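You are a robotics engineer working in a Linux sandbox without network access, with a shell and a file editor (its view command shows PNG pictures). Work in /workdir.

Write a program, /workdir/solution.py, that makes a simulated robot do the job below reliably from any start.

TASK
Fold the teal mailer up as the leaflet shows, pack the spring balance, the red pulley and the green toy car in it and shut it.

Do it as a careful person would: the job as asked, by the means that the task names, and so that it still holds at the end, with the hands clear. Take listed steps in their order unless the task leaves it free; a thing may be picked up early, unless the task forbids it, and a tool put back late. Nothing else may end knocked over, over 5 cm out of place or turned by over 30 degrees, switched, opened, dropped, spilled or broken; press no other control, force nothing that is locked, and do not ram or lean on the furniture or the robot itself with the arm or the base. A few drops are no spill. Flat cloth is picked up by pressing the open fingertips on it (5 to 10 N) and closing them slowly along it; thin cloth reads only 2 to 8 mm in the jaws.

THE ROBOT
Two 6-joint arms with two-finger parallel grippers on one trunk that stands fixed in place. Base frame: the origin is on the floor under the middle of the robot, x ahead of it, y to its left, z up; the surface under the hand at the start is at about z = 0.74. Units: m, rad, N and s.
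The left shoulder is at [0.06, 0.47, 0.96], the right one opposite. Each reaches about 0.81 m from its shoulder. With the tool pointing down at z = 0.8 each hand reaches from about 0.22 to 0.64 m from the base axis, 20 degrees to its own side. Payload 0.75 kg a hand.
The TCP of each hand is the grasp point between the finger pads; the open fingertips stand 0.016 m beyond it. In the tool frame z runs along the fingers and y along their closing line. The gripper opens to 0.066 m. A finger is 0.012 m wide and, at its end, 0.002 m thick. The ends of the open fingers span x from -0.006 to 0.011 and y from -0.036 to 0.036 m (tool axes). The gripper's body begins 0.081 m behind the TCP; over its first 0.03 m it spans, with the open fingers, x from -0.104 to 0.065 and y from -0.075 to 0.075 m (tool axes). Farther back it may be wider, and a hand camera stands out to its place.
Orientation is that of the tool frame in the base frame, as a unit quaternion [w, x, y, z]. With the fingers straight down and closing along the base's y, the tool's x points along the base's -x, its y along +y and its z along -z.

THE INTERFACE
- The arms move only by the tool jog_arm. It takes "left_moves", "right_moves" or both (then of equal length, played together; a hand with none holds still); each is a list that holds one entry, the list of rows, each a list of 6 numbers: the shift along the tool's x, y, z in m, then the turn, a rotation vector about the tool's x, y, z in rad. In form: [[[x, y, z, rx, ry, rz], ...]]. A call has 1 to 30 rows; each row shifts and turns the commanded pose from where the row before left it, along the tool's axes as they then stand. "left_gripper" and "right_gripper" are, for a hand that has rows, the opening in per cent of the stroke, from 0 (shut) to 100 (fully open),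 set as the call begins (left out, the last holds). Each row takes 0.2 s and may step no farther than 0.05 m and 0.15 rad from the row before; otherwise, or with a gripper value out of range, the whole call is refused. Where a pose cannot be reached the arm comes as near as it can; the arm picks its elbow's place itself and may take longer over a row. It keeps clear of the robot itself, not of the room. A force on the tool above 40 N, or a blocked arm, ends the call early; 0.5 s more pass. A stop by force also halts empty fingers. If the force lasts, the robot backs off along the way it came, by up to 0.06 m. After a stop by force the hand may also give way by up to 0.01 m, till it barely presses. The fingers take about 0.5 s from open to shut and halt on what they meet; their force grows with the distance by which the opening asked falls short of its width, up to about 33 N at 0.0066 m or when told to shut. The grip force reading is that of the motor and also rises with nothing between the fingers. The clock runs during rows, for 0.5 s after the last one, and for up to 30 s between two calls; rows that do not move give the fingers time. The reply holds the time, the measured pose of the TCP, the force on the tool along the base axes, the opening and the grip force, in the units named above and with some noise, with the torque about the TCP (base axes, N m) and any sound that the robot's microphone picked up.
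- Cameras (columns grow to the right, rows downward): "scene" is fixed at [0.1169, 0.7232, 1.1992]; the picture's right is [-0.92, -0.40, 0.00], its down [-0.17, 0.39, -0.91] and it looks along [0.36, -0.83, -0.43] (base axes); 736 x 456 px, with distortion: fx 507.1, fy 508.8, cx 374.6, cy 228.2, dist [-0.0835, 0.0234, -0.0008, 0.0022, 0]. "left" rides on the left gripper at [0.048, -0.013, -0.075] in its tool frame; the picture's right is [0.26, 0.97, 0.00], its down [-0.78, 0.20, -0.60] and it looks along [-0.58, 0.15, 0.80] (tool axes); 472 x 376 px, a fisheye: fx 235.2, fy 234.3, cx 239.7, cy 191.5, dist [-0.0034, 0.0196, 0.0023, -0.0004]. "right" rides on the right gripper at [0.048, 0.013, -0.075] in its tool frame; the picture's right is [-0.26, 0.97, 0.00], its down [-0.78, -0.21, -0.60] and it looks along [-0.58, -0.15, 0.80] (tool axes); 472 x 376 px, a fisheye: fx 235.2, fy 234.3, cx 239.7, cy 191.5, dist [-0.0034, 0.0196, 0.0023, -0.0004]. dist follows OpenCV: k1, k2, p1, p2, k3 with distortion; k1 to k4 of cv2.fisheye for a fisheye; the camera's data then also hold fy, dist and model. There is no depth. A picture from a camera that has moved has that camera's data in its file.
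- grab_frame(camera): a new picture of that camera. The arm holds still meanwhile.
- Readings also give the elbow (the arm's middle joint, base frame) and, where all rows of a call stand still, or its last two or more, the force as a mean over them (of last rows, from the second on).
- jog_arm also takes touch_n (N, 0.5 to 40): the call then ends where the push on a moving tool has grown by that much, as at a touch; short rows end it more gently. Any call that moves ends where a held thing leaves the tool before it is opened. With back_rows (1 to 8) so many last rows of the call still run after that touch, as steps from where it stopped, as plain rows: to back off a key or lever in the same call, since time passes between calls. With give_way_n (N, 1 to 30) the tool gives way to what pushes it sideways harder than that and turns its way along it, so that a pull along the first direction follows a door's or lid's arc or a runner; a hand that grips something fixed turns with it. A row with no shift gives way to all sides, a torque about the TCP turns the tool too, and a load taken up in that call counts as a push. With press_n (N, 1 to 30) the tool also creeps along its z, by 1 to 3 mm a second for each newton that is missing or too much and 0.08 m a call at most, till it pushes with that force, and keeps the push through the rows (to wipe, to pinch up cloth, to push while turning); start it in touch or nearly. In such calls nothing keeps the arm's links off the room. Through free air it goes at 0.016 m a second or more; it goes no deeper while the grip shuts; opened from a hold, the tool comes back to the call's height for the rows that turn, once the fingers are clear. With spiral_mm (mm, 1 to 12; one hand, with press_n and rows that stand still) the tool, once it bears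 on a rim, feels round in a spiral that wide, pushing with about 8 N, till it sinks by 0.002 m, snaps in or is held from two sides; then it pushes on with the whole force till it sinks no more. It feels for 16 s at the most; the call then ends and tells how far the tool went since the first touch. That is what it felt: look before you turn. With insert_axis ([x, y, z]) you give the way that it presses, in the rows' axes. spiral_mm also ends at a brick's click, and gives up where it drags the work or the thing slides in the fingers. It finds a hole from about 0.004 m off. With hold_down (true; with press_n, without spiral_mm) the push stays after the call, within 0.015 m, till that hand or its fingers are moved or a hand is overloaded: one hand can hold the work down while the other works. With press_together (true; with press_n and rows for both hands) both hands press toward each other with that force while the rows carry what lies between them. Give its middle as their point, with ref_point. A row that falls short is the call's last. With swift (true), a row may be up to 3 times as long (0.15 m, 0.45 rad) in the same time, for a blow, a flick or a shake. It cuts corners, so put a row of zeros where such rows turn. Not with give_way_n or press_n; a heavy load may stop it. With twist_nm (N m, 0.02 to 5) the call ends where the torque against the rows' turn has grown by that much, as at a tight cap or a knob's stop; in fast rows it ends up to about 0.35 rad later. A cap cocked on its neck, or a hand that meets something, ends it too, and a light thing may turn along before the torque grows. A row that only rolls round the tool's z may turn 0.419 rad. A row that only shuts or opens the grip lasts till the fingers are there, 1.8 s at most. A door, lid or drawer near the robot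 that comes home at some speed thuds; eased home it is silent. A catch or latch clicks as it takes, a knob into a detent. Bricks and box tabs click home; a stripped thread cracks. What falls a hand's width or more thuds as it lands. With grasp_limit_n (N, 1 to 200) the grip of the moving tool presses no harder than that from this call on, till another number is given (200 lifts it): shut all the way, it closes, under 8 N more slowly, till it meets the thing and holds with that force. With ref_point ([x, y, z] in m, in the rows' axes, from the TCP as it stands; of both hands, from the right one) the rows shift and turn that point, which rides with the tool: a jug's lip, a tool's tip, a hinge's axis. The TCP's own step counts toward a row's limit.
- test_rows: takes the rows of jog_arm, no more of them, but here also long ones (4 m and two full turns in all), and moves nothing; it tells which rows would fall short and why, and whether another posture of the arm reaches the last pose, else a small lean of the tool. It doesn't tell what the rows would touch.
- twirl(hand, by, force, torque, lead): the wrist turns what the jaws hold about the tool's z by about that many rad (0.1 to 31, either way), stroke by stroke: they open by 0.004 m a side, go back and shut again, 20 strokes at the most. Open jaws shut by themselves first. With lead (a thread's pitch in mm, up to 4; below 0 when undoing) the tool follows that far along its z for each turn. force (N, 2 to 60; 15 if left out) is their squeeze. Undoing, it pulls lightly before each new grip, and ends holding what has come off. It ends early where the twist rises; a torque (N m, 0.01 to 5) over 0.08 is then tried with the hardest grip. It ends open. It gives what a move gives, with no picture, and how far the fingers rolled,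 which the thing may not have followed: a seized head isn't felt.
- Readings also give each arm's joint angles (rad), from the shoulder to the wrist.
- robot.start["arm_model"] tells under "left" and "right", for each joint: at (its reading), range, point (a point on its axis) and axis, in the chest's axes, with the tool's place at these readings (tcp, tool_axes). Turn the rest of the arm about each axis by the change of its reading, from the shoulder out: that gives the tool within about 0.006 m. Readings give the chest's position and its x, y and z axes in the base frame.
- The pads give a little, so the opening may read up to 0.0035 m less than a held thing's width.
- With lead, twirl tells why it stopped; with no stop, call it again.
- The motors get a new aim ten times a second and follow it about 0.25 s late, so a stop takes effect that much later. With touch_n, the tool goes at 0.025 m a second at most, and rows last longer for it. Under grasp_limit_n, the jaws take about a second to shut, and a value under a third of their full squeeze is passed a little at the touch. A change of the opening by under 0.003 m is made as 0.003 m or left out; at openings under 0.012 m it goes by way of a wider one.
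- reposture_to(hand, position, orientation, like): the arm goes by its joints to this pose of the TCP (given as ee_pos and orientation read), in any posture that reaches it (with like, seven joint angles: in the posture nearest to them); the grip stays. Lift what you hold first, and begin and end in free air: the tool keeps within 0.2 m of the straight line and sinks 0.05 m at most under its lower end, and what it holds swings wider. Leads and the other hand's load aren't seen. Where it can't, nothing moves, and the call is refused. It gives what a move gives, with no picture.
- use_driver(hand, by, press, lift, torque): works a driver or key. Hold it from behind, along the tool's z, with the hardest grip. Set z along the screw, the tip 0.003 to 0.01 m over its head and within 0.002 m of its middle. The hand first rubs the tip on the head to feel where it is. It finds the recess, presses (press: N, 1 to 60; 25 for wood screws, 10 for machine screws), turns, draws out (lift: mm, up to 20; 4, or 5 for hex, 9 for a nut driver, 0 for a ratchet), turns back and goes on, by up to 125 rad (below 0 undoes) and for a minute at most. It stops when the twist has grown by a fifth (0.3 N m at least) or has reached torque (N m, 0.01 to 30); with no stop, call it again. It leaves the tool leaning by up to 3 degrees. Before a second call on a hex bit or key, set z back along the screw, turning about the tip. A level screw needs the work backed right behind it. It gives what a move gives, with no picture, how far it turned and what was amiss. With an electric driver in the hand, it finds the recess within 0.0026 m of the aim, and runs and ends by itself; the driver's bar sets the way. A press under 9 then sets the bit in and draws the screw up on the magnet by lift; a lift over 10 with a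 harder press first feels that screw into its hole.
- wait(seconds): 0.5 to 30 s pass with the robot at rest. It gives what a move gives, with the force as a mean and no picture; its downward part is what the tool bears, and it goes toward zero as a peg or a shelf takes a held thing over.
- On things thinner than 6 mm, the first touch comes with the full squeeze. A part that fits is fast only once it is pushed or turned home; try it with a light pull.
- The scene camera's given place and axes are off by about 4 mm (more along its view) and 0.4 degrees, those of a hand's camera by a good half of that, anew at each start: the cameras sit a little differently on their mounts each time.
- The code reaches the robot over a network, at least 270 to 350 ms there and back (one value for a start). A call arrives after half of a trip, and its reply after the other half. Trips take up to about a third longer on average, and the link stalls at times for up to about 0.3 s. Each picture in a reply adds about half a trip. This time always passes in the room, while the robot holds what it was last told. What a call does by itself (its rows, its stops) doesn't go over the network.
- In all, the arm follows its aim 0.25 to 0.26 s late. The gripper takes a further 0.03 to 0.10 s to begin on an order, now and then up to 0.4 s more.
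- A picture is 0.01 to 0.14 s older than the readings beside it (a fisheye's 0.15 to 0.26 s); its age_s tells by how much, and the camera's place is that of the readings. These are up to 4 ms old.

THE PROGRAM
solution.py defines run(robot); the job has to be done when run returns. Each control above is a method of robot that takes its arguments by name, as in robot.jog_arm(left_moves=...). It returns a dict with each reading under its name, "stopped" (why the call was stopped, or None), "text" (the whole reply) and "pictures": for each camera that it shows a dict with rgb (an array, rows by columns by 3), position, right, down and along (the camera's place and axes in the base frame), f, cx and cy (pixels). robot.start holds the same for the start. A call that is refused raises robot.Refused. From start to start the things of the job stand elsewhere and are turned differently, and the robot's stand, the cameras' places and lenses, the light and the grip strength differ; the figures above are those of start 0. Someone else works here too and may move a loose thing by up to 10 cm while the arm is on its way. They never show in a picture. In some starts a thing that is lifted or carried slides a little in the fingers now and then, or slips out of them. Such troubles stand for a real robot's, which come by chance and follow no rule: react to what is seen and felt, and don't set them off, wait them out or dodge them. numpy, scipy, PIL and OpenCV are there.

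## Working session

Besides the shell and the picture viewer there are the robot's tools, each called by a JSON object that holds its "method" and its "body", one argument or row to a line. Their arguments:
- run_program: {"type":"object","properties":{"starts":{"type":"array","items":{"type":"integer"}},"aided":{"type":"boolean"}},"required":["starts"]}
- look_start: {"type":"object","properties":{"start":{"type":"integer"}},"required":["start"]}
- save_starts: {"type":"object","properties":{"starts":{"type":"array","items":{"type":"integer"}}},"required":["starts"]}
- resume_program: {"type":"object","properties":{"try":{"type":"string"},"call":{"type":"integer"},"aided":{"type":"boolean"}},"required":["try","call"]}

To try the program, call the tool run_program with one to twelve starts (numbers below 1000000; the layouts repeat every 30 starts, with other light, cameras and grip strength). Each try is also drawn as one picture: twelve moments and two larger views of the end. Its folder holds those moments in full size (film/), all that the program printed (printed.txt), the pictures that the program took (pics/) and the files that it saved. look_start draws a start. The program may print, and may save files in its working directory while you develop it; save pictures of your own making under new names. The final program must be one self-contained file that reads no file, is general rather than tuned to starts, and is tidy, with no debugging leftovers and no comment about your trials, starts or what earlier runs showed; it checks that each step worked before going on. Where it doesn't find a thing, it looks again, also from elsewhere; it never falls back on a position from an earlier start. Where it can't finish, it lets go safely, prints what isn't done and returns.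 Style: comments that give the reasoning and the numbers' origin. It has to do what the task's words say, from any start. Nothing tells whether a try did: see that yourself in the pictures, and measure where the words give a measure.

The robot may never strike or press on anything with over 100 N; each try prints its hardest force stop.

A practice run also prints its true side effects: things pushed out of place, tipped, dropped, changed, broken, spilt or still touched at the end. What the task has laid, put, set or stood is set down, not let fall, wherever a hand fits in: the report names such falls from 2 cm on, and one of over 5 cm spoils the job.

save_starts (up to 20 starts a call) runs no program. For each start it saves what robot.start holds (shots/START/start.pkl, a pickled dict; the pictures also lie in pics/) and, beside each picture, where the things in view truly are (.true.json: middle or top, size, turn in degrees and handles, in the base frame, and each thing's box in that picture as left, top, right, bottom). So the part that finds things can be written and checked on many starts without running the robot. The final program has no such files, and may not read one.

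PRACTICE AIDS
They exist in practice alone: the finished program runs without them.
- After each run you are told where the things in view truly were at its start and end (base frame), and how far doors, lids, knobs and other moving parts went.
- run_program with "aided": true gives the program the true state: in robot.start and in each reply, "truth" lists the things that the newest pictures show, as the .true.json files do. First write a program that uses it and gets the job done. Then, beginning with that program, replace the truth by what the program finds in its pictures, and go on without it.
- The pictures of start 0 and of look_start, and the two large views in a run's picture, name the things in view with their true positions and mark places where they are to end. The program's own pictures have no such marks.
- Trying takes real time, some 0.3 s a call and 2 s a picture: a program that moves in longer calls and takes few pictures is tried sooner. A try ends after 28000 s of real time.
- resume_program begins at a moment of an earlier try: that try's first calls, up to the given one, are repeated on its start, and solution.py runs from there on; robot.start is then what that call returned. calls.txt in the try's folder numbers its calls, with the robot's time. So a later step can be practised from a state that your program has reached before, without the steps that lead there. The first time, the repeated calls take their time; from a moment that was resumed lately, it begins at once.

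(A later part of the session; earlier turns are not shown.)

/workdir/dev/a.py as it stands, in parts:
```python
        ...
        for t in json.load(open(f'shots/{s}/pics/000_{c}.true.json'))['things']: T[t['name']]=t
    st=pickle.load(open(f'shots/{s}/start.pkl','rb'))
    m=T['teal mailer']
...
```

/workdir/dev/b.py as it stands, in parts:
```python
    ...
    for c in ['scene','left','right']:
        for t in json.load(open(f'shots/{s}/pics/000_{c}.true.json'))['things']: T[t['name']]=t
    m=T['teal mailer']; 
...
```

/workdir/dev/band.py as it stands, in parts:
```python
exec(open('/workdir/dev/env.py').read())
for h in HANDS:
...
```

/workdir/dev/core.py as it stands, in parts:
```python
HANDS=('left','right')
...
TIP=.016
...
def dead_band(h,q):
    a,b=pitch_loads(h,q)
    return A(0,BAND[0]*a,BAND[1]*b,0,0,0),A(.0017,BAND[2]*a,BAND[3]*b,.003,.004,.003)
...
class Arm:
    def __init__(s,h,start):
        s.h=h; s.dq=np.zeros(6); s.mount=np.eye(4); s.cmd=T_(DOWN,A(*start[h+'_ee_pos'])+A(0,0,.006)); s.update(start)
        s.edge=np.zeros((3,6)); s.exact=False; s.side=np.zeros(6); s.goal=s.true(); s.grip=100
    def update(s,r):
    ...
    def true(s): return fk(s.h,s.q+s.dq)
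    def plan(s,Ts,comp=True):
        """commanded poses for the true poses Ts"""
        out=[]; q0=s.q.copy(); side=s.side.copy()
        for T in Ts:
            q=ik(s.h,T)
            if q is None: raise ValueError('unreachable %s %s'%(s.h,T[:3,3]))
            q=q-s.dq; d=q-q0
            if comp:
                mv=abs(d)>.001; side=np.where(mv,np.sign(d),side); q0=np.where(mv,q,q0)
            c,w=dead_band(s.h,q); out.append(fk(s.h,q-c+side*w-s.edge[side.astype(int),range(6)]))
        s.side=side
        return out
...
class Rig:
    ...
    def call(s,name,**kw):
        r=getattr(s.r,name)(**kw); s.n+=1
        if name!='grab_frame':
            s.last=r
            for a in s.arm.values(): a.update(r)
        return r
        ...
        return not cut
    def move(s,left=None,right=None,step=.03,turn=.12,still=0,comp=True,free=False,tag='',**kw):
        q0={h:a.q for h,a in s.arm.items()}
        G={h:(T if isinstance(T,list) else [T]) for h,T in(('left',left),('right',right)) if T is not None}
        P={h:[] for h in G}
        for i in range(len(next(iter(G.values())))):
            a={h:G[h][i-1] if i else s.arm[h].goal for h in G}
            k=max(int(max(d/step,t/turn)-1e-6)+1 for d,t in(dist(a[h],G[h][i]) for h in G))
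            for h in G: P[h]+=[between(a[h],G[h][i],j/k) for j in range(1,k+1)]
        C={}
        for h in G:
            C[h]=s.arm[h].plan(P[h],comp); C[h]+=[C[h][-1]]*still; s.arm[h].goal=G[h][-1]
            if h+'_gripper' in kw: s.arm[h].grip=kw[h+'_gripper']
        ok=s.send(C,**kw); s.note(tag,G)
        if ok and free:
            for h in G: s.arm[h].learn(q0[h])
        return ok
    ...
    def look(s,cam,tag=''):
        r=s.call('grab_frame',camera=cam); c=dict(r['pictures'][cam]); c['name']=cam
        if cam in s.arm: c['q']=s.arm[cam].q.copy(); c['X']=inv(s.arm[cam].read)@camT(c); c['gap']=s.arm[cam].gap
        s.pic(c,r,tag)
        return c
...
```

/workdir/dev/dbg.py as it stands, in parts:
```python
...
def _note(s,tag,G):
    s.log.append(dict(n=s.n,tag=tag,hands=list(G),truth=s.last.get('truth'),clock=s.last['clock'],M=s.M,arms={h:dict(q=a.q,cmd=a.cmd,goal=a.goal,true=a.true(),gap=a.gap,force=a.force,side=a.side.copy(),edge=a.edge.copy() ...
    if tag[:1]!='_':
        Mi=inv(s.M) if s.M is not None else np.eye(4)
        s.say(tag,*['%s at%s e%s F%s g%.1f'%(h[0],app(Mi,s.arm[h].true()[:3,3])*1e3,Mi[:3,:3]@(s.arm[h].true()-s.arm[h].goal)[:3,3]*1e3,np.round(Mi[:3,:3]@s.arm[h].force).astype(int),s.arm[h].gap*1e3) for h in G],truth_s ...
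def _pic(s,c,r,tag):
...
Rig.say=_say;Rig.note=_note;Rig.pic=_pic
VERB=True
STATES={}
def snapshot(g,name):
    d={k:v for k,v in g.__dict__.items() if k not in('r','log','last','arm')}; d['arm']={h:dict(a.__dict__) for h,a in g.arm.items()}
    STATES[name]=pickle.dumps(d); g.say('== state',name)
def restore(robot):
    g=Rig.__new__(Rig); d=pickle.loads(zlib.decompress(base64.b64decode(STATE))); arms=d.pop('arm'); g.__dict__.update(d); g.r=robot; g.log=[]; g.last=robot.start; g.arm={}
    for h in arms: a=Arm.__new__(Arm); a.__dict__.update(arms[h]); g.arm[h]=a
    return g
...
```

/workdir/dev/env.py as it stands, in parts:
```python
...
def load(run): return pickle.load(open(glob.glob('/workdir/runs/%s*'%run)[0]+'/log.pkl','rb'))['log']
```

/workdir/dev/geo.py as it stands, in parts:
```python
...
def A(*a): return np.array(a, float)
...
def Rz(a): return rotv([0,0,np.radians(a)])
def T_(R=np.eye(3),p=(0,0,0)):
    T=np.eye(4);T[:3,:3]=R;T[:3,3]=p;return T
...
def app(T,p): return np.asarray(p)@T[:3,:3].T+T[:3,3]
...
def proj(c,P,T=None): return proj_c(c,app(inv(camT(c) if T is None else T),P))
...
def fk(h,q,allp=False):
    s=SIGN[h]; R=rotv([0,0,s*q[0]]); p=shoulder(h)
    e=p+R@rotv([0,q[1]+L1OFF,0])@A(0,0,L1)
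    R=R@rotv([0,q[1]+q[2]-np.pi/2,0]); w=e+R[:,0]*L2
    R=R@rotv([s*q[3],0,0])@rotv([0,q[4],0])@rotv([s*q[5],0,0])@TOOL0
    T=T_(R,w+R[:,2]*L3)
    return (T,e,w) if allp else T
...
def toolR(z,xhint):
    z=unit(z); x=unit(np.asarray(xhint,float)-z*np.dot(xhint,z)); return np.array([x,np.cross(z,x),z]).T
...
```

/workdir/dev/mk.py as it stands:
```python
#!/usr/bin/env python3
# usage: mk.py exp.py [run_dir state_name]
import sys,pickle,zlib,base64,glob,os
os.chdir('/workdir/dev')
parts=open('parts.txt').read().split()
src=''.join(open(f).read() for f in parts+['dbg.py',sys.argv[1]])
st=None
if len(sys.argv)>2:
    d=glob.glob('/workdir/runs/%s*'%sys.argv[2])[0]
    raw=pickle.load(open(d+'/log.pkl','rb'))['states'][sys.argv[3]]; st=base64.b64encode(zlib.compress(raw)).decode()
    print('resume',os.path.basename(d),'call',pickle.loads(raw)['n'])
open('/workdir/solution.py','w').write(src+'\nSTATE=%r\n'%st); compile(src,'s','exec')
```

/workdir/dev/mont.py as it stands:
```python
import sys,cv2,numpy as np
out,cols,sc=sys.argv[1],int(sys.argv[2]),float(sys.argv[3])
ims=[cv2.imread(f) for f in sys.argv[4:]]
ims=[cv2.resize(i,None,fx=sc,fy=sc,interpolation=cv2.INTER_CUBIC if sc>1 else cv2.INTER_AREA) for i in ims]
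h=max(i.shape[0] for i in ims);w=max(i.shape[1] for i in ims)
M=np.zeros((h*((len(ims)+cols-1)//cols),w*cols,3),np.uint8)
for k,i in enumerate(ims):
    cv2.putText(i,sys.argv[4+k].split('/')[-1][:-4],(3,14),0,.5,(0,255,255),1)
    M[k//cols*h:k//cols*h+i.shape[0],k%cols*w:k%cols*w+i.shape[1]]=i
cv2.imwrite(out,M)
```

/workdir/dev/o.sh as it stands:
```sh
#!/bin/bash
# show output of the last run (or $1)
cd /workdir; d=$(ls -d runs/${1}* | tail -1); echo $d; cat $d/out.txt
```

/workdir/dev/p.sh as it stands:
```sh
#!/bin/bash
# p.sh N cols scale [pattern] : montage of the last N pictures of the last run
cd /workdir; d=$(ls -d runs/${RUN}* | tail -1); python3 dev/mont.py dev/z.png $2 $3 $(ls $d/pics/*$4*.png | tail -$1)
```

```bash
cd /workdir; python3 - <<'E'
s=open('dev/core.py').read()
s=s.replace("BAND=[","""STIFF=A(60,290,250,30,90,20)
def jacobian(h,q,at=(0,0,TIP)):
    p=app(fk(h,q),at); return np.array([(app(fk(h,q+d),at)-p)/1e-5 for d in np.eye(6)*1e-5])
BAND=[""")
s=s.replace("s.exact=False;","s.exact=False; s.push=np.zeros(3); s.at=A(0,0,TIP);")
s=s.replace("def plan(s,Ts,comp=True):","def plan(s,Ts,comp=True,push=None):")
s=s.replace("        for T in Ts:\n            q=ik","        f0=s.push; s.push=f0 if push is None else A(*push)\n        for i,T in enumerate(Ts):\n            q=ik")
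s=s.replace("""            c,w=dead_band(s.h,q); out.append(fk(s.h,q-c""","""            J=jacobian(s.h,q,s.at); give=J@(f0+(s.push-f0)*(i+1)/len(Ts))/STIFF; more=J@(s.push-f0)/STIFF
            if push is not None: side=np.where(~mv&(abs(more)>.002),np.sign(more),side)
            c,w=dead_band(s.h,q); out.append(fk(s.h,q+give-c""")
s=s.replace("comp=True,free=False,tag='',**kw):","comp=True,free=False,push={},rows=1,tag='',**kw):")
s=s.replace("k=max(int(max(d/step,t/turn)-1e-6)+1 for","k=max(max(rows,int(max(d/step,t/turn)-1e-6)+1) for")
s=s.replace("s.arm[h].plan(P[h],comp)","s.arm[h].plan(P[h],comp,push.get(h))")
open('dev/core.py','w').write(s)
s=open('dev/dbg.py').read()
s=s.replace("a=Arm.__new__(Arm); a.__dict__","a=Arm(h,robot.start if h+'_ee_pos' in robot.start else FAKE); a.__dict__")
s=s.replace("VERB=True","VERB=False\nFAKE={h+k:v for h in HANDS for k,v in(('_ee_pos',[.3,0,1]),('_orientation',[0,0,1,0]),('_joint angles',[1]*7),('_finger_gap',0),('_force',[0,0,0]))}")
s=s.replace("app(Mi,s.arm[h].true()[:3,3])*1e3","app(Mi@s.arm[h].true(),s.arm[h].at)*1e3").replace("(s.arm[h].true()-s.arm[h].goal)[:3,3]*1e3","(app(s.arm[h].true(),s.arm[h].at)-app(s.arm[h].goal,s.arm[h].at))*1e3")
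s=s.replace("g.last=robot.start;","g.last=dict(robot.start,clock=0);")
open('dev/dbg.py','w').write(s)
E
cat > dev/e2.py <<'E'
def P(g,R,p,at=(0,0,TIP)): return g.M@T_(R,A(*p)/1e3-R@A(*at))
def main(g):
    RR=toolR((0.1,.6,-1),(-1,0,0)); RL=toolR((0,-.5,-1),(-1,0,0)); F=(0,.035,TIP); g.arm['left'].at=A(*F)
    g.move(right=P(g,RR,(0,0,40)),left=P(g,RL,(0,222,30),F),right_gripper=0,free=True,tag='a')
    g.move(right=P(g,RR,(0,0,10)),left=P(g,RL,(0,222,8),F),step=.008,free=True,tag='a')
    for z in(4,2,0): g.move(right=P(g,RR,(0,0,z+2)),left=P(g,RL,(0,222,z-1),F),tag='down',still=2)
    g.move(right=g.arm['right'].goal,push={'right':(0,0,-12)},rows=2,still=2,tag='hold')
    snapshot(g,'down')
    for v in(218,215,212,209,206): g.move(left=P(g,RL,(0,v,0),F),step=.003,tag='slide',still=2)
    g.look('left','a')
    for z in(3,8,15): g.move(left=P(g,RL,(0,206-z/3,z),F),step=.003,tag='up',still=2); g.look('scene','a')
    g.look('left','a')
E
dev/mk.py e2.py 007 cal
```

```text
resume 007_start23 call 23
```

{"method": "resume_program", "body": {
  "try": "runs/007_start23",
  "call": 23,
  "aided": true
}}

```text
start 23: the program ran to its end; ended at 67 s after 19 calls; force stops 0; side effects: kit box is still touched; kit box left inner is still touched; picture: runs/008_start23/film.png
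truly, at the start (base frame, m): teal mailer middle [0.343, 0.072, 0.741], turned -95.0 degrees; spring balance middle [0.44, -0.339, 0.77], turned 4.0 degrees; teal mailer inside top [0.347, 0.071, 0.743], turned -95.0 degrees; red pulley middle [0.433, -0.269, 0.77], turned 4.0 degrees; green toy car middle [0.442, -0.409, 0.774], turned 4.0 degrees; green car rear left wheel middle [0.419, -0.4, 0.768], turned to 0.0 degrees (shut 0.0, open 360.0); goods board middle [0.437, -0.339, 0.754], turned 4.0 degrees; green car front left wheel middle [0.465, -0.397, 0.768], turned to 0.0 degrees (shut 0.0, open 360.0); teal mailer back wall middle [0.426, 0.064, 0.741], turned to -0.0 degrees (shut 90.0, open 0.0); teal mailer right outer wall middle [0.332, -0.046, 0.741], turned to -0.0 degrees (shut 90.0, open 0.0); teal mailer right back ear middle [0.415, -0.044, 0.741], turned to 0.0 degrees (shut 90.0, open 0.0); teal mailer front wall middle [0.26, 0.079, 0.741], turned to 0.0 degrees (shut 90.0, open 0.0); teal mailer right wall top middle [0.329, -0.079, 0.741], turned to 0.0 degrees (shut 90.0, open 0.0); teal mailer right front ear middle [0.251, -0.029, 0.741], turned to -0.0 degrees (shut 90.0, open 0.0); teal mailer right inner wall middle [0.326, -0.111, 0.741], turned to 0.0 degrees (shut 90.0, open 0.0); teal mailer lid middle [0.508, 0.056, 0.741], turned to -0.0 degrees (shut 90.0, open 0.0)
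truly, at the end (base frame, m): teal mailer middle [0.343, 0.071, 0.741], turned -95.0 degrees; spring balance middle [0.44, -0.339, 0.77], turned 4.0 degrees; teal mailer inside top [0.347, 0.071, 0.743], turned -95.0 degrees; red pulley middle [0.433, -0.269, 0.77], turned 4.0 degrees; green toy car middle [0.442, -0.409, 0.774], turned 4.0 degrees; teal mailer left inner wall middle [0.36, 0.253, 0.75], turned to 3.1 degrees (shut 90.0, open 0.0); teal mailer left wall top middle [0.357, 0.221, 0.745], turned to 3.4 degrees (shut 90.0, open 0.0); teal mailer left outer wall middle [0.354, 0.189, 0.743], turned to 3.0 degrees (shut 90.0, open 0.0); teal mailer back wall middle [0.426, 0.063, 0.741], turned to 0.0 degrees (shut 90.0, open 0.0); teal mailer front wall middle [0.26, 0.079, 0.742], turned to 0.0 degrees (shut 90.0, open 0.0); teal mailer right outer wall middle [0.332, -0.046, 0.742], turned to 0.0 degrees (shut 90.0, open 0.0); teal mailer left back ear middle [0.435, 0.171, 0.742], turned to 0.0 degrees (shut 90.0, open 0.0); teal mailer left front ear middle [0.272, 0.187, 0.742], turned to 0.0 degrees (shut 90.0, open 0.0); teal mailer right back ear middle [0.414, -0.045, 0.742], turned to 0.0 degrees (shut 90.0, open 0.0); teal mailer right front ear middle [0.251, -0.029, 0.742], turned to 0.0 degrees (shut 90.0, open 0.0); teal mailer right wall top middle [0.329, -0.079, 0.742], turned to -0.0 degrees (shut 90.0, open 0.0)
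truly, parts that move: green car rear left wheel turns from 0 (shut) to 360 (open) degrees: 0 at the start, 0 to 0 on the way, 0 at the end; green car front left wheel turns from 0 (shut) to 360 (open) degrees: 0 at the start, 0 to 0 on the way, 0 at the end; teal mailer back wall turns from 90 (shut) to 0 (open) degrees: -0 at the start, -0 to -0 on the way, 0 at the end; teal mailer right outer wall turns from 90 (shut) to 0 (open) degrees: -0 at the start, -0 to -0 on the way, 0 at the end; teal mailer right back ear turns from 90 (shut) to 0 (open) degrees: 0 at the start, 0 to 0 on the way, 0 at the end; teal mailer front wall turns from 90 (shut) to 0 (open) degrees: 0 at the start, 0 to 0 on the way, 0 at the end; teal mailer right wall top turns from 90 (shut) to 0 (open) degrees: 0 at the start, 0 to 0 on the way, -0 at the end; teal mailer right front ear turns from 90 (shut) to 0 (open) degrees: -0 at the start, -0 to -0 on the way, 0 at the end
```

```bash
cd /workdir; dev/o.sh; dev/p.sh 4 2 1
```

```text
runs/008_start23
24 a l at[  0.4 221.4  30.4] e[ 0.4 -0.6  0.4] F[-2  0  2] g65.9 r at[-1.   1.7 40. ] e[-1.   1.7 -0. ] F[-1 -5  2] g0.0 
25 a l at[  1.  222.    9.4] e[1.  0.  1.4] F[1 0 3] g65.9 r at[2.3 1.9 9.9] e[ 2.3  1.9 -0.1] F[-3 -4  2] g0.0 
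26 down l at[ -0.9 222.8   2.7] e[-0.9  0.8 -0.3] F[-2  1  2] g65.9 r at[1.  0.7 7.1] e[1.  0.7 1.1] F[1 1 2] g0.0 
27 down l at[ -1.1 221.9   0.4] e[-1.1 -0.1 -0.6] F[-3  1  2] g65.9 r at[0.8 0.5 5.8] e[0.8 0.5 1.8] F[-1 -2  5] g0.0 
28 down l at[ -0.7 222.1  -0.7] e[-0.7  0.1  0.3] F[-9  3 10] g65.6 r at[1.5 1.  5.7] e[1.5 1.  3.7] F[-1 -3  8] g0.0 
29 hold r at[1.  0.6 5.4] e[1.  0.6 3.4] F[ 1  4 15] g0.0 
29 == state down
30 slide l at[ -0.6 221.6  -0.5] e[-0.6  3.6 -0.5] F[-6  4 10] g65.9 
31 slide l at[ -0.4 221.5  -0.7] e[-0.4  6.5 -0.7] F[-7  7 11] g65.9 
32 slide l at[ -0.2 221.2  -0.6] e[-0.2  9.2 -0.6] F[-6  8 12] g65.9 
33 slide l at[ -0.7 210.3  -0.1] e[-0.7  1.3 -0.1] F[-4  2  4] g65.9 
34 slide l at[ -0.5 210.1  -0.1] e[-0.5  4.1 -0.1] F[-4  4  4] g65.9 
35 pic left a M[.343, .071, .741] y-5.0 t0 
36 up l at[ -0.2 210.1   1.4] e[-0.2  5.1 -1.6] F[-1  4 -3] g65.9 
37 pic scene a M[.343, .071, .741] y-5.0 t0 
38 up l at[ -0.2 209.8   5.9] e[-0.2  6.5 -2.1] F[-1  4 -3] g65.9 
39 pic scene a M[.343, .071, .741] y-5.0 t0 
40 up l at[ -0.1 209.2  12.8] e[-0.1  8.2 -2.2] F[-1  5 -3] g65.9 
41 pic scene a M[.343, .071, .741] y-5.0 t0 innerL:3 outerL:3 topL:3
42 pic left a M[.343, .071, .741] y-5.0 t0 innerL:3 outerL:3 topL:3
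```

```bash
cd /workdir; cat > dev/e2.py <<'E'
def P(g,R,p,at=(0,0,TIP)): return g.M@T_(R,A(*p)/1e3-R@A(*at))
def arc(r,a): return (0,88.2+r*np.cos(np.radians(a)),1.5+r*np.sin(np.radians(a)))
def main(g):
    RL=toolR((0,-.5,-1),(-1,0,0)); F=(0,.033,TIP); g.arm['left'].at=A(*F)
    g.move(left=P(g,RL,(0,218,3),F),tag='u'); g.move(left=P(g,RL,(0,214,1),F),tag='u',step=.002)
    g.move(left=P(g,RL,(0,204,1),F),tag='in',step=.002)
    g.move(left=[P(g,RL,arc(116,a),F) for a in range(2,21,2)],tag='arc'); g.look('scene','20')
    g.move(left=[P(g,RL,arc(116-(a-20)*.8,a),F) for a in range(22,41,3)],tag='arc'); g.look('scene','40')
    g.move(left=[P(g,RL,arc(100-(a-40)*2.5,a),F) for a in range(42,61,3)],tag='arc'); g.look('scene','60');g.look('left','60')
    snapshot(g,'s60')
    g.move(left=[P(g,RL,arc(50,a),F) for a in range(55,19,-5)],tag='back'); g.look('scene','back')
    g.call('wait',seconds=10); g.look('scene','wait')
    g.move(left=[P(g,RL,arc(50,a),F) for a in range(20,81,5)],tag='arc'); g.look('scene','80')
    g.move(left=[P(g,RL,arc(50,a),F) for a in range(80,19,-5)],tag='back'); g.look('scene','back')
E
dev/mk.py e2.py 008 down
```

```text
resume 008_start23 call 29
```

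{"method": "resume_program", "body": {
  "try": "runs/008_start23",
  "call": 29,
  "aided": true
}}

```text
start 23: the program ran to its end; ended at 88 s after 18 calls; force stops 0; side effects: kit box is still touched; picture: runs/009_start23/film.png
truly, at the start (base frame, m): teal mailer middle [0.343, 0.072, 0.741], turned -95.0 degrees; spring balance middle [0.44, -0.339, 0.77], turned 4.0 degrees; teal mailer inside top [0.347, 0.071, 0.743], turned -95.0 degrees; red pulley middle [0.433, -0.269, 0.77], turned 4.0 degrees; green toy car middle [0.442, -0.409, 0.774], turned 4.0 degrees; green car rear left wheel middle [0.419, -0.4, 0.768], turned to 0.0 degrees (shut 0.0, open 360.0); goods board middle [0.437, -0.339, 0.754], turned 4.0 degrees; green car front left wheel middle [0.465, -0.397, 0.768], turned to 0.0 degrees (shut 0.0, open 360.0); teal mailer back wall middle [0.426, 0.064, 0.741], turned to -0.0 degrees (shut 90.0, open 0.0); teal mailer right outer wall middle [0.332, -0.046, 0.741], turned to -0.0 degrees (shut 90.0, open 0.0); teal mailer right back ear middle [0.415, -0.044, 0.741], turned to 0.0 degrees (shut 90.0, open 0.0); teal mailer front wall middle [0.26, 0.079, 0.741], turned to 0.0 degrees (shut 90.0, open 0.0); teal mailer right wall top middle [0.329, -0.079, 0.741], turned to 0.0 degrees (shut 90.0, open 0.0); teal mailer right front ear middle [0.251, -0.029, 0.741], turned to -0.0 degrees (shut 90.0, open 0.0); teal mailer right inner wall middle [0.326, -0.111, 0.741], turned to 0.0 degrees (shut 90.0, open 0.0); teal mailer lid middle [0.508, 0.056, 0.741], turned to -0.0 degrees (shut 90.0, open 0.0)
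truly, at the end (base frame, m): teal mailer middle [0.343, 0.071, 0.741], turned -95.0 degrees; spring balance middle [0.44, -0.339, 0.77], turned 4.0 degrees; teal mailer inside top [0.347, 0.071, 0.743], turned -95.0 degrees; green toy car middle [0.442, -0.409, 0.774], turned 4.0 degrees; teal mailer left outer wall middle [0.354, 0.189, 0.742], turned to 0.4 degrees (shut 90.0, open 0.0); teal mailer left wall top middle [0.357, 0.221, 0.742], turned to 1.0 degrees (shut 90.0, open 0.0); teal mailer left inner wall middle [0.36, 0.254, 0.743], turned to 1.1 degrees (shut 90.0, open 0.0); teal mailer back wall middle [0.426, 0.063, 0.742], turned to 0.0 degrees (shut 90.0, open 0.0); teal mailer front wall middle [0.26, 0.079, 0.742], turned to 0.0 degrees (shut 90.0, open 0.0); teal mailer left back ear middle [0.435, 0.172, 0.742], turned to 0.0 degrees (shut 90.0, open 0.0); teal mailer left front ear middle [0.271, 0.187, 0.742], turned to 0.0 degrees (shut 90.0, open 0.0); teal mailer right outer wall middle [0.332, -0.046, 0.742], turned to 0.0 degrees (shut 90.0, open 0.0); teal mailer right back ear middle [0.414, -0.045, 0.742], turned to 0.0 degrees (shut 90.0, open 0.0); teal mailer right front ear middle [0.251, -0.029, 0.742], turned to 0.0 degrees (shut 90.0, open 0.0); teal mailer right wall top middle [0.329, -0.079, 0.742], turned to -0.0 degrees (shut 90.0, open 0.0); teal mailer lid middle [0.508, 0.056, 0.742], turned to -0.0 degrees (shut 90.0, open 0.0)
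truly, parts that move: green car rear left wheel turns from 0 (shut) to 360 (open) degrees: 0 at the start, 0 to 0 on the way, 0 at the end; green car front left wheel turns from 0 (shut) to 360 (open) degrees: 0 at the start, 0 to 0 on the way, 0 at the end; teal mailer back wall turns from 90 (shut) to 0 (open) degrees: -0 at the start, -0 to -0 on the way, 0 at the end; teal mailer right outer wall turns from 90 (shut) to 0 (open) degrees: -0 at the start, -0 to -0 on the way, 0 at the end; teal mailer right back ear turns from 90 (shut) to 0 (open) degrees: 0 at the start, 0 to 0 on the way, 0 at the end; teal mailer front wall turns from 90 (shut) to 0 (open) degrees: 0 at the start, 0 to 0 on the way, 0 at the end; teal mailer right wall top turns from 90 (shut) to 0 (open) degrees: 0 at the start, 0 to 0 on the way, -0 at the end; teal mailer right front ear turns from 90 (shut) to 0 (open) degrees: -0 at the start, -0 to -0 on the way, 0 at the end
```

```bash
cd /workdir; dev/o.sh; dev/p.sh 8 3 .8
```

```text
runs/009_start23
30 u l at[ -1.1 217.5   1.1] e[-1.1 -0.5 -1.9] F[ 0  0 -3] g65.9 
31 u l at[ -0.  215.4   0.7] e[-0.   1.4 -0.3] F[-2  1  2] g65.9 
32 in l at[  0.7 208.7   0.6] e[ 0.7  4.7 -0.4] F[-3  3  2] g65.9 
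33 arc l at[  1.5 197.6  40.8] e[ 1.5  0.4 -0.4] F[ 0  0 -3] g65.9 
34 pic scene 20 M[.343, .071, .741] y-5.0 t0 
35 arc l at[ -1.  164.8  65. ] e[-1.   0.  -0.7] F[ 0 -1 -4] g65.9 
36 pic scene 40 M[.343, .071, .741] y-5.0 t0 
37 arc l at[  0.2 113.9  44.5] e[ 0.2  0.7 -0.3] F[-2  2  2] g65.9 
38 pic scene 60 M[.343, .071, .741] y-5.0 t0 
39 pic left 60 M[.343, .071, .741] y-5.0 t0 
39 == state s60
40 back l at[  0.8 134.8  19.8] e[ 0.8 -0.4  1.2] F[1 0 2] g65.9 
41 pic scene back M[.343, .071, .741] y-5.0 t0 
43 pic scene wait M[.343, .071, .741] y-5.0 t0 
44 arc l at[-0.1 97.7 50.3] e[-0.1  0.8 -0.4] F[-3  3  1] g65.9 
45 pic scene 80 M[.343, .071, .741] y-5.0 t0 
46 back l at[ -0.3 134.5  19.2] e[-0.3 -0.7  0.6] F[1 0 1] g65.9 
47 pic scene back M[.343, .071, .741] y-5.0 t0 
```

View /workdir/dev/z.png

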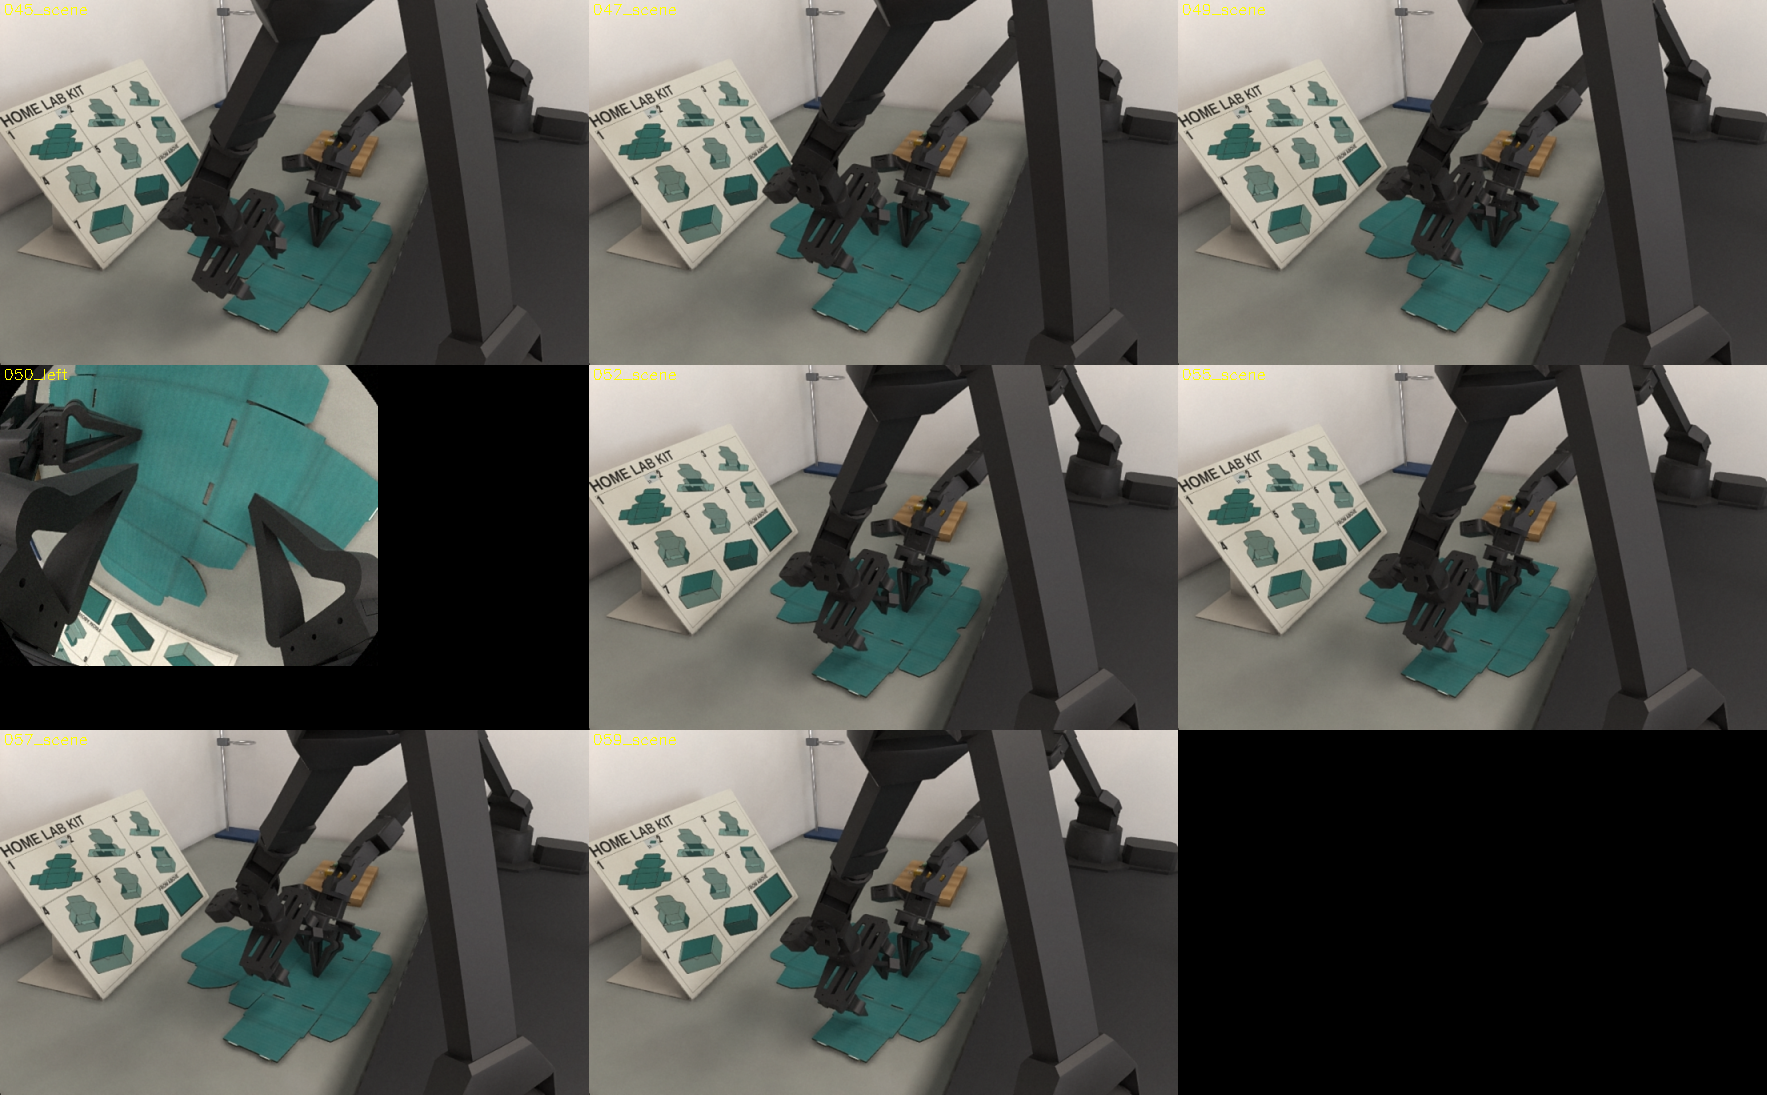

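```bash
cd /workdir; cat > dev/e2.py <<'E'
def P(g,R,p,at=(0,0,TIP)): return g.M@T_(R,A(*p)/1e3-R@A(*at))
def arc(r,a): return (0,88.2+r*np.cos(np.radians(a)),1.5+r*np.sin(np.radians(a)))
def main(g):
    RL=toolR((0,-.7,-1),(-1,0,0)); F=(0,.033,TIP); g.arm['left'].at=A(*F)
    g.move(left=[P(g,RL,(0,150,50),F),P(g,RL,(0,222,30),F),P(g,RL,(0,220,6),F)],tag='u',free=True); g.move(left=P(g,RL,(0,216,1.5),F),tag='u',step=.002)
    g.move(left=P(g,RL,(0,198,1.5),F),tag='in',step=.003); g.look('scene','in')
    g.move(left=[P(g,RL,arc(108,a),F) for a in range(2,21,2)],tag='arc'); g.look('scene','20')
    g.move(left=[P(g,RL,arc(108-(a-20)*1.,a),F) for a in range(22,41,3)],tag='arc'); g.look('scene','40')
    g.move(left=[P(g,RL,arc(88-(a-40)*2.,a),F) for a in range(42,61,3)],tag='arc'); g.look('scene','60');g.look('left','60')
    snapshot(g,'s60')
    g.move(left=[P(g,RL,arc(50,a),F) for a in range(55,19,-5)],tag='back'); g.look('scene','back')
    g.call('wait',seconds=10); g.look('scene','wait')
    g.move(left=[P(g,RL,arc(50,a),F) for a in range(20,81,5)],tag='arc'); g.look('scene','80')
    g.move(left=[P(g,RL,arc(50,a),F) for a in range(80,19,-5)],tag='back'); g.look('scene','back')
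E
dev/mk.py e2.py 009 s60
```

```text
resume 009_start23 call 39
```

{"method": "resume_program", "body": {
  "try": "runs/009_start23",
  "call": 39,
  "aided": true
}}

```text
start 23: the program ran to its end; ended at 104 s after 19 calls; force stops 0; side effects: kit box is still touched; kit box left inner is still touched; picture: runs/010_start23/film.png
truly, at the start (base frame, m): teal mailer middle [0.343, 0.072, 0.741], turned -95.0 degrees; spring balance middle [0.44, -0.339, 0.77], turned 4.0 degrees; teal mailer inside top [0.347, 0.071, 0.743], turned -95.0 degrees; red pulley middle [0.433, -0.269, 0.77], turned 4.0 degrees; green toy car middle [0.442, -0.409, 0.774], turned 4.0 degrees; green car rear left wheel middle [0.419, -0.4, 0.768], turned to 0.0 degrees (shut 0.0, open 360.0); goods board middle [0.437, -0.339, 0.754], turned 4.0 degrees; green car front left wheel middle [0.465, -0.397, 0.768], turned to 0.0 degrees (shut 0.0, open 360.0); teal mailer back wall middle [0.426, 0.064, 0.741], turned to -0.0 degrees (shut 90.0, open 0.0); teal mailer right outer wall middle [0.332, -0.046, 0.741], turned to -0.0 degrees (shut 90.0, open 0.0); teal mailer right back ear middle [0.415, -0.044, 0.741], turned to 0.0 degrees (shut 90.0, open 0.0); teal mailer front wall middle [0.26, 0.079, 0.741], turned to 0.0 degrees (shut 90.0, open 0.0); teal mailer right wall top middle [0.329, -0.079, 0.741], turned to 0.0 degrees (shut 90.0, open 0.0); teal mailer right front ear middle [0.251, -0.029, 0.741], turned to -0.0 degrees (shut 90.0, open 0.0); teal mailer right inner wall middle [0.326, -0.111, 0.741], turned to 0.0 degrees (shut 90.0, open 0.0); teal mailer lid middle [0.508, 0.056, 0.741], turned to -0.0 degrees (shut 90.0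, open 0.0)
truly, at the end (base frame, m): teal mailer middle [0.343, 0.071, 0.741], turned -95.0 degrees; spring balance middle [0.44, -0.339, 0.77], turned 4.0 degrees; teal mailer inside top [0.347, 0.071, 0.743], turned -95.0 degrees; green toy car middle [0.442, -0.409, 0.774], turned 4.0 degrees; teal mailer left wall top middle [0.356, 0.209, 0.779], turned to 1.3 degrees (shut 90.0, open 0.0); teal mailer left outer wall middle [0.353, 0.183, 0.759], turned to 36.2 degrees (shut 90.0, open 0.0); teal mailer left inner wall middle [0.358, 0.234, 0.799], turned to 1.3 degrees (shut 90.0, open 0.0); teal mailer back wall middle [0.426, 0.063, 0.741], turned to 0.0 degrees (shut 90.0, open 0.0); teal mailer front wall middle [0.26, 0.079, 0.742], turned to 0.0 degrees (shut 90.0, open 0.0); teal mailer left back ear middle [0.435, 0.171, 0.742], turned to 0.0 degrees (shut 90.0, open 0.0); teal mailer left front ear middle [0.271, 0.187, 0.742], turned to 0.0 degrees (shut 90.0, open 0.0); teal mailer right outer wall middle [0.332, -0.047, 0.742], turned to 0.0 degrees (shut 90.0, open 0.0); teal mailer right back ear middle [0.414, -0.045, 0.742], turned to 0.0 degrees (shut 90.0, open 0.0); teal mailer right front ear middle [0.251, -0.029, 0.742], turned to 0.0 degrees (shut 90.0, open 0.0); teal mailer right wall top middle [0.329, -0.079, 0.742], turned to -0.0 degrees (shut 90.0, open 0.0); teal mailer lid middle [0.508, 0.055, 0.741], turned to -0.0 degrees (shut 90.0, open 0.0)
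truly, parts that move: green car rear left wheel turns from 0 (shut) to 360 (open) degrees: 0 at the start, 0 to 0 on the way, 0 at the end; green car front left wheel turns from 0 (shut) to 360 (open) degrees: 0 at the start, 0 to 0 on the way, 0 at the end; teal mailer back wall turns from 90 (shut) to 0 (open) degrees: -0 at the start, -0 to -0 on the way, 0 at the end; teal mailer right outer wall turns from 90 (shut) to 0 (open) degrees: -0 at the start, -0 to -0 on the way, 0 at the end; teal mailer right back ear turns from 90 (shut) to 0 (open) degrees: 0 at the start, 0 to 0 on the way, 0 at the end; teal mailer front wall turns from 90 (shut) to 0 (open) degrees: 0 at the start, 0 to 0 on the way, 0 at the end; teal mailer right wall top turns from 90 (shut) to 0 (open) degrees: 0 at the start, 0 to 0 on the way, -0 at the end; teal mailer right front ear turns from 90 (shut) to 0 (open) degrees: -0 at the start, -0 to -0 on the way, 0 at the end
```

```bash
cd /workdir; dev/o.sh; dev/p.sh 6 3 .7
```

```text
runs/010_start23
40 u l at[  0.5 220.    7.4] e[0.5 0.  1.4] F[-1  1  2] g65.9 
41 u l at[ -0.7 216.6   0.9] e[-0.7  0.6 -0.6] F[-2  2  4] g65.9 
42 in l at[  2.4 212.6   0.7] e[ 2.4 14.6 -0.8] F[-4  4  1] g65.9 
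43 pic scene in M[.343, .071, .741] y-5.0 t0 
44 arc l at[  0.3 192.4  35.3] e[ 0.3  2.7 -3.1] F[ 1  0 -5] g65.9 
45 pic scene 20 M[.343, .071, .741] y-5.0 t0 innerL:6 outerL:14 topL:7
46 arc l at[  0.3 157.9  56.6] e[ 0.3  2.2 -1.4] F[ 0  1 -4] g65.9 
47 pic scene 40 M[.343, .071, .741] y-5.0 t0 innerL:8 outerL:33 topL:9
48 arc l at[  1.9 116.3  41.6] e[ 1.9  4.1 -1.5] F[-2  3  2] g65.9 
49 pic scene 60 M[.343, .071, .741] y-5.0 t0 outerL:53
50 pic left 60 M[.343, .071, .741] y-5.0 t0 outerL:53
50 == state s60
51 back l at[  0.3 135.3  18.5] e[ 0.3  0.1 -0.1] F[1 0 2] g65.9 
52 pic scene back M[.343, .071, .741] y-5.0 t0 innerL:2 outerL:35 topL:2
54 pic scene wait M[.343, .071, .741] y-5.0 t0 innerL:2 outerL:34 topL:2
55 arc l at[  0.9 101.2  48.6] e[ 0.9  4.3 -2.2] F[-4  4  2] g65.9 
56 pic scene 80 M[.343, .071, .741] y-5.0 t0 outerL:72
57 back l at[  0.9 134.9  18.1] e[ 0.9 -0.2 -0.5] F[ 1 -1  2] g65.9 
58 pic scene back M[.343, .071, .741] y-5.0 t0 outerL:36
```

```bash
cd /workdir; cat > dev/e2.py <<'E'
def P(g,R,p,at=(0,0,TIP)): return g.M@T_(R,A(*p)/1e3-R@A(*at))
def arc(r,a): return (0,88.2+r*np.cos(np.radians(a)),1.5+r*np.sin(np.radians(a)))
def main(g):
    RL=toolR((0,-.7,-1),(-1,0,0)); F=(0,.033,TIP); g.arm['left'].at=A(*F)
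    g.move(left=[P(g,RL,(0,170,60),F),P(g,RL,(0,215,70),F),P(g,RL,(0,260,70),F)],tag='out',step=.01); g.look('scene','free')
    g.call('wait',seconds=20); g.look('scene','wait')
    RL=toolR((0,-1.3,-1),(-1,0,0)); F=(0,0,TIP); g.arm['left'].at=A(*F)
    g.move(right=P(g,toolR((0.1,1.2,-1),(-1,0,0)),(0,-20,15)),push={'right':(0,0,0)},tag='r')
    g.move(right=P(g,toolR((0.1,1.2,-1),(-1,0,0)),(0,-20,5)),step=.004,tag='r')
    g.move(right=g.arm['right'].goal,push={'right':(0,0,-12)},rows=2,still=2,tag='hold')
    g.move(left=[P(g,RL,(0,250,20),F)],left_gripper=0,tag='low')
    g.move(left=[P(g,RL,(0,150,20),F)],tag='low',step=.01);g.look('scene','in')
    for top in(75,90,105,120,135):
        R2=toolR((0,-2,-1),(-1,0,0))
        g.move(left=[P(g,R2,arc(50,a),F) for a in range(40,top+1,5)],tag='arc'); g.look('scene','max')
        g.move(left=[P(g,R2,arc(50,a),F) for a in range(top,39,-10)]+[P(g,R2,(0,230,40),F)],tag='_back'); g.look('scene','back')
    g.call('wait',seconds=25); g.look('scene','wait')
E
dev/mk.py e2.py 010 s60
```

```text
resume 010_start23 call 50
```

{"method": "resume_program", "body": {
  "try": "runs/010_start23",
  "call": 50,
  "aided": true
}}

```text
start 23: the program ran to its end; ended at 186 s after 32 calls; force stops 0; side effects: kit box is still touched; picture: runs/011_start23/film.png
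truly, at the start (base frame, m): teal mailer middle [0.343, 0.072, 0.741], turned -95.0 degrees; spring balance middle [0.44, -0.339, 0.77], turned 4.0 degrees; teal mailer inside top [0.347, 0.071, 0.743], turned -95.0 degrees; red pulley middle [0.433, -0.269, 0.77], turned 4.0 degrees; green toy car middle [0.442, -0.409, 0.774], turned 4.0 degrees; green car rear left wheel middle [0.419, -0.4, 0.768], turned to 0.0 degrees (shut 0.0, open 360.0); goods board middle [0.437, -0.339, 0.754], turned 4.0 degrees; green car front left wheel middle [0.465, -0.397, 0.768], turned to 0.0 degrees (shut 0.0, open 360.0); teal mailer back wall middle [0.426, 0.064, 0.741], turned to -0.0 degrees (shut 90.0, open 0.0); teal mailer right outer wall middle [0.332, -0.046, 0.741], turned to -0.0 degrees (shut 90.0, open 0.0); teal mailer right back ear middle [0.415, -0.044, 0.741], turned to 0.0 degrees (shut 90.0, open 0.0); teal mailer front wall middle [0.26, 0.079, 0.741], turned to 0.0 degrees (shut 90.0, open 0.0); teal mailer right wall top middle [0.329, -0.079, 0.741], turned to 0.0 degrees (shut 90.0, open 0.0); teal mailer right front ear middle [0.251, -0.029, 0.741], turned to -0.0 degrees (shut 90.0, open 0.0); teal mailer right inner wall middle [0.326, -0.111, 0.741], turned to 0.0 degrees (shut 90.0, open 0.0); teal mailer lid middle [0.508, 0.056, 0.741], turned to -0.0 degrees (shut 90.0, open 0.0)
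truly, at the end (base frame, m): teal mailer middle [0.338, 0.058, 0.741], turned -95.0 degrees; spring balance middle [0.44, -0.339, 0.77], turned 4.0 degrees; teal mailer inside top [0.342, 0.058, 0.743], turned -95.0 degrees; green toy car middle [0.442, -0.409, 0.774], turned 4.0 degrees; teal mailer back wall middle [0.421, 0.051, 0.741], turned to -0.0 degrees (shut 90.0, open 0.0); teal mailer front wall middle [0.255, 0.065, 0.742], turned to 0.0 degrees (shut 90.0, open 0.0); teal mailer right outer wall middle [0.327, -0.06, 0.741], turned to -0.0 degrees (shut 90.0, open 0.0); teal mailer right back ear middle [0.41, -0.057, 0.742], turned to 0.0 degrees (shut 90.0, open 0.0); teal mailer left outer wall middle [0.347, 0.161, 0.767], turned to 59.6 degrees (shut 90.0, open 0.0); teal mailer right front ear middle [0.246, -0.043, 0.742], turned to 0.0 degrees (shut 90.0, open 0.0); teal mailer left inner wall middle [0.35, 0.193, 0.824], turned to 1.3 degrees (shut 90.0, open 0.0); teal mailer right wall top middle [0.324, -0.092, 0.742], turned to 0.1 degrees (shut 90.0, open 0.0); teal mailer left wall top middle [0.348, 0.177, 0.795], turned to 1.2 degrees (shut 90.0, open 0.0); teal mailer left back ear middle [0.429, 0.159, 0.742], turned to 0.0 degrees (shut 90.0, open 0.0); teal mailer left front ear middle [0.266, 0.174, 0.742], turned to 0.0 degrees (shut 90.0, open 0.0); teal mailer lid middle [0.503, 0.043, 0.741], turned to 0.0 degrees (shut 90.0, open 0.0)
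truly, parts that move: green car rear left wheel turns from 0 (shut) to 360 (open) degrees: 0 at the start, 0 to 0 on the way, 0 at the end; green car front left wheel turns from 0 (shut) to 360 (open) degrees: 0 at the start, 0 to 0 on the way, 0 at the end; teal mailer back wall turns from 90 (shut) to 0 (open) degrees: -0 at the start, -0 to -0 on the way, -0 at the end; teal mailer right outer wall turns from 90 (shut) to 0 (open) degrees: -0 at the start, -0 to -0 on the way, -0 at the end; teal mailer right back ear turns from 90 (shut) to 0 (open) degrees: 0 at the start, 0 to 0 on the way, 0 at the end; teal mailer front wall turns from 90 (shut) to 0 (open) degrees: 0 at the start, 0 to 0 on the way, 0 at the end; teal mailer right wall top turns from 90 (shut) to 0 (open) degrees: 0 at the start, 0 to 0.1 on the way, 0.1 at the end; teal mailer right front ear turns from 90 (shut) to 0 (open) degrees: -0 at the start, -0 to -0 on the way, 0 at the end
```

```bash
cd /workdir; dev/o.sh; dev/p.sh 12 4 .6
```

```text
runs/011_start23
51 out l at[  0.8 259.9  69.2] e[ 0.8 -0.1 -0.8] F[ 4  0 -3] g65.9 
52 pic scene free M[.343, .071, .741] y-5.0 t0 outerL:24
54 pic scene wait M[.343, .071, .741] y-5.0 t0 outerL:24
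55 r r at[ -0.4 -20.3  13.9] e[-0.4 -0.3 -1.1] F[ 3  5 -4] g0.0 
56 r r at[ -0.5 -20.5   5.4] e[-0.5 -0.5  0.4] F[-1 -4  4] g0.0 
57 hold r at[ -0.3 -20.    4.7] e[-0.3 -0.  -0.3] F[ 1  6 13] g0.0 
58 low l at[ -3.3 251.5  20.1] e[-3.3  1.5  0.1] F[-2 -1  2] g0.0 
59 low l at[ -1.2 152.8  18.1] e[-1.2  2.8 -1.9] F[-2  1  3] g0.0 
60 pic scene in M[.337, .059, .741] y-5.0 t0 outerL:31
61 arc l at[  0.4 105.   50.4] e[0.4 3.9 0.6] F[-3  4  0] g0.0 
62 pic scene max M[.338, .059, .741] y-5.0 t0 outerL:59
64 pic scene back M[.338, .058, .741] y-5.0 t0 outerL:28
65 arc l at[ 1.3 91.7 52.4] e[1.3 3.5 0.9] F[-2  2  0] g0.0 
66 pic scene max M[.338, .058, .741] y-5.0 t0 outerL:72
68 pic scene back M[.338, .058, .741] y-5.0 t0 outerL:34
69 arc l at[ 0.  80.1 46.2] e[ 0.   4.8 -3.5] F[-2  3  2] g0.0 
70 pic scene max M[.338, .058, .741] y-5.0 t0 outerL:83
72 pic scene back M[.338, .058, .741] y-5.0 t0 outerL:41
73 arc l at[ 1.1 68.3 40.4] e[ 1.1  5.1 -4.4] F[-4  3  2] g0.0 
74 pic scene max M[.338, .058, .741] y-5.0 t0 outerL:99
76 pic scene back M[.338, .058, .741] y-5.0 t0 outerL:49
77 arc l at[ 1.8 57.6 33.7] e[ 1.8  4.7 -3.2] F[-3  4  4] g0.0 
78 pic scene max M[.338, .058, .741] y-5.0 t0 outerL:117
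80 pic scene back M[.338, .058, .741] y-5.0 t0 outerL:59
82 pic scene wait M[.338, .058, .741] y-5.0 t0 outerL:59
```

```bash
cd /workdir
cat > dev/c.py <<'E'
exec(open('dev/env.py').read())
tiles=[]
for s in range(30):
    st=pickle.load(open(f'shots/{s}/start.pkl','rb')); T={}
    for c in ['scene','left','right']:
        for t in json.load(open(f'shots/{s}/pics/000_{c}.true.json'))['things']: T[t['name']]=t
    k=330; x,y=np.meshgrid(np.arange(.95,.1,-1/k),np.arange(.5,-.5,-1/k),indexing='ij'); P=np.c_[x.ravel(),y.ravel(),np.full(x.size,.74)]
    c=st['pictures']['left']; p=proj(c,P).astype(np.float32).reshape(*x.shape,2)
    im=cv2.remap(c['rgb'][...,::-1].copy(),p[...,0],p[...,1],cv2.INTER_LINEAR)
    b=T['spring balance']; B=T_(Rz(b['yaw']),b['centre']); f=lambda q:(int((.5-q[1])*k),int((.95-q[0])*k))
    cv2.polylines(im,[np.array([f(app(B,(a*.08,b_*.11,0))) for a,b_ in((1,1),(1,-1),(-1,-1),(-1,1))])],True,(0,0,255),1)
    for gx in(.2,.3,.6,.7): cv2.line(im,f((gx,.5)),f((gx,-.5)),(0,255,255),1)
    cv2.line(im,f((.1,0)),f((.95,0)),(0,255,255),1); cv2.putText(im,str(s),(5,20),0,.7,(0,0,255),2)
    tiles.append(im)
cv2.imwrite('dev/z.png',np.vstack([np.hstack(tiles[i*6:i*6+6]) for i in range(5)]))
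E
python3 dev/c.py
```

```text
(no output)
```

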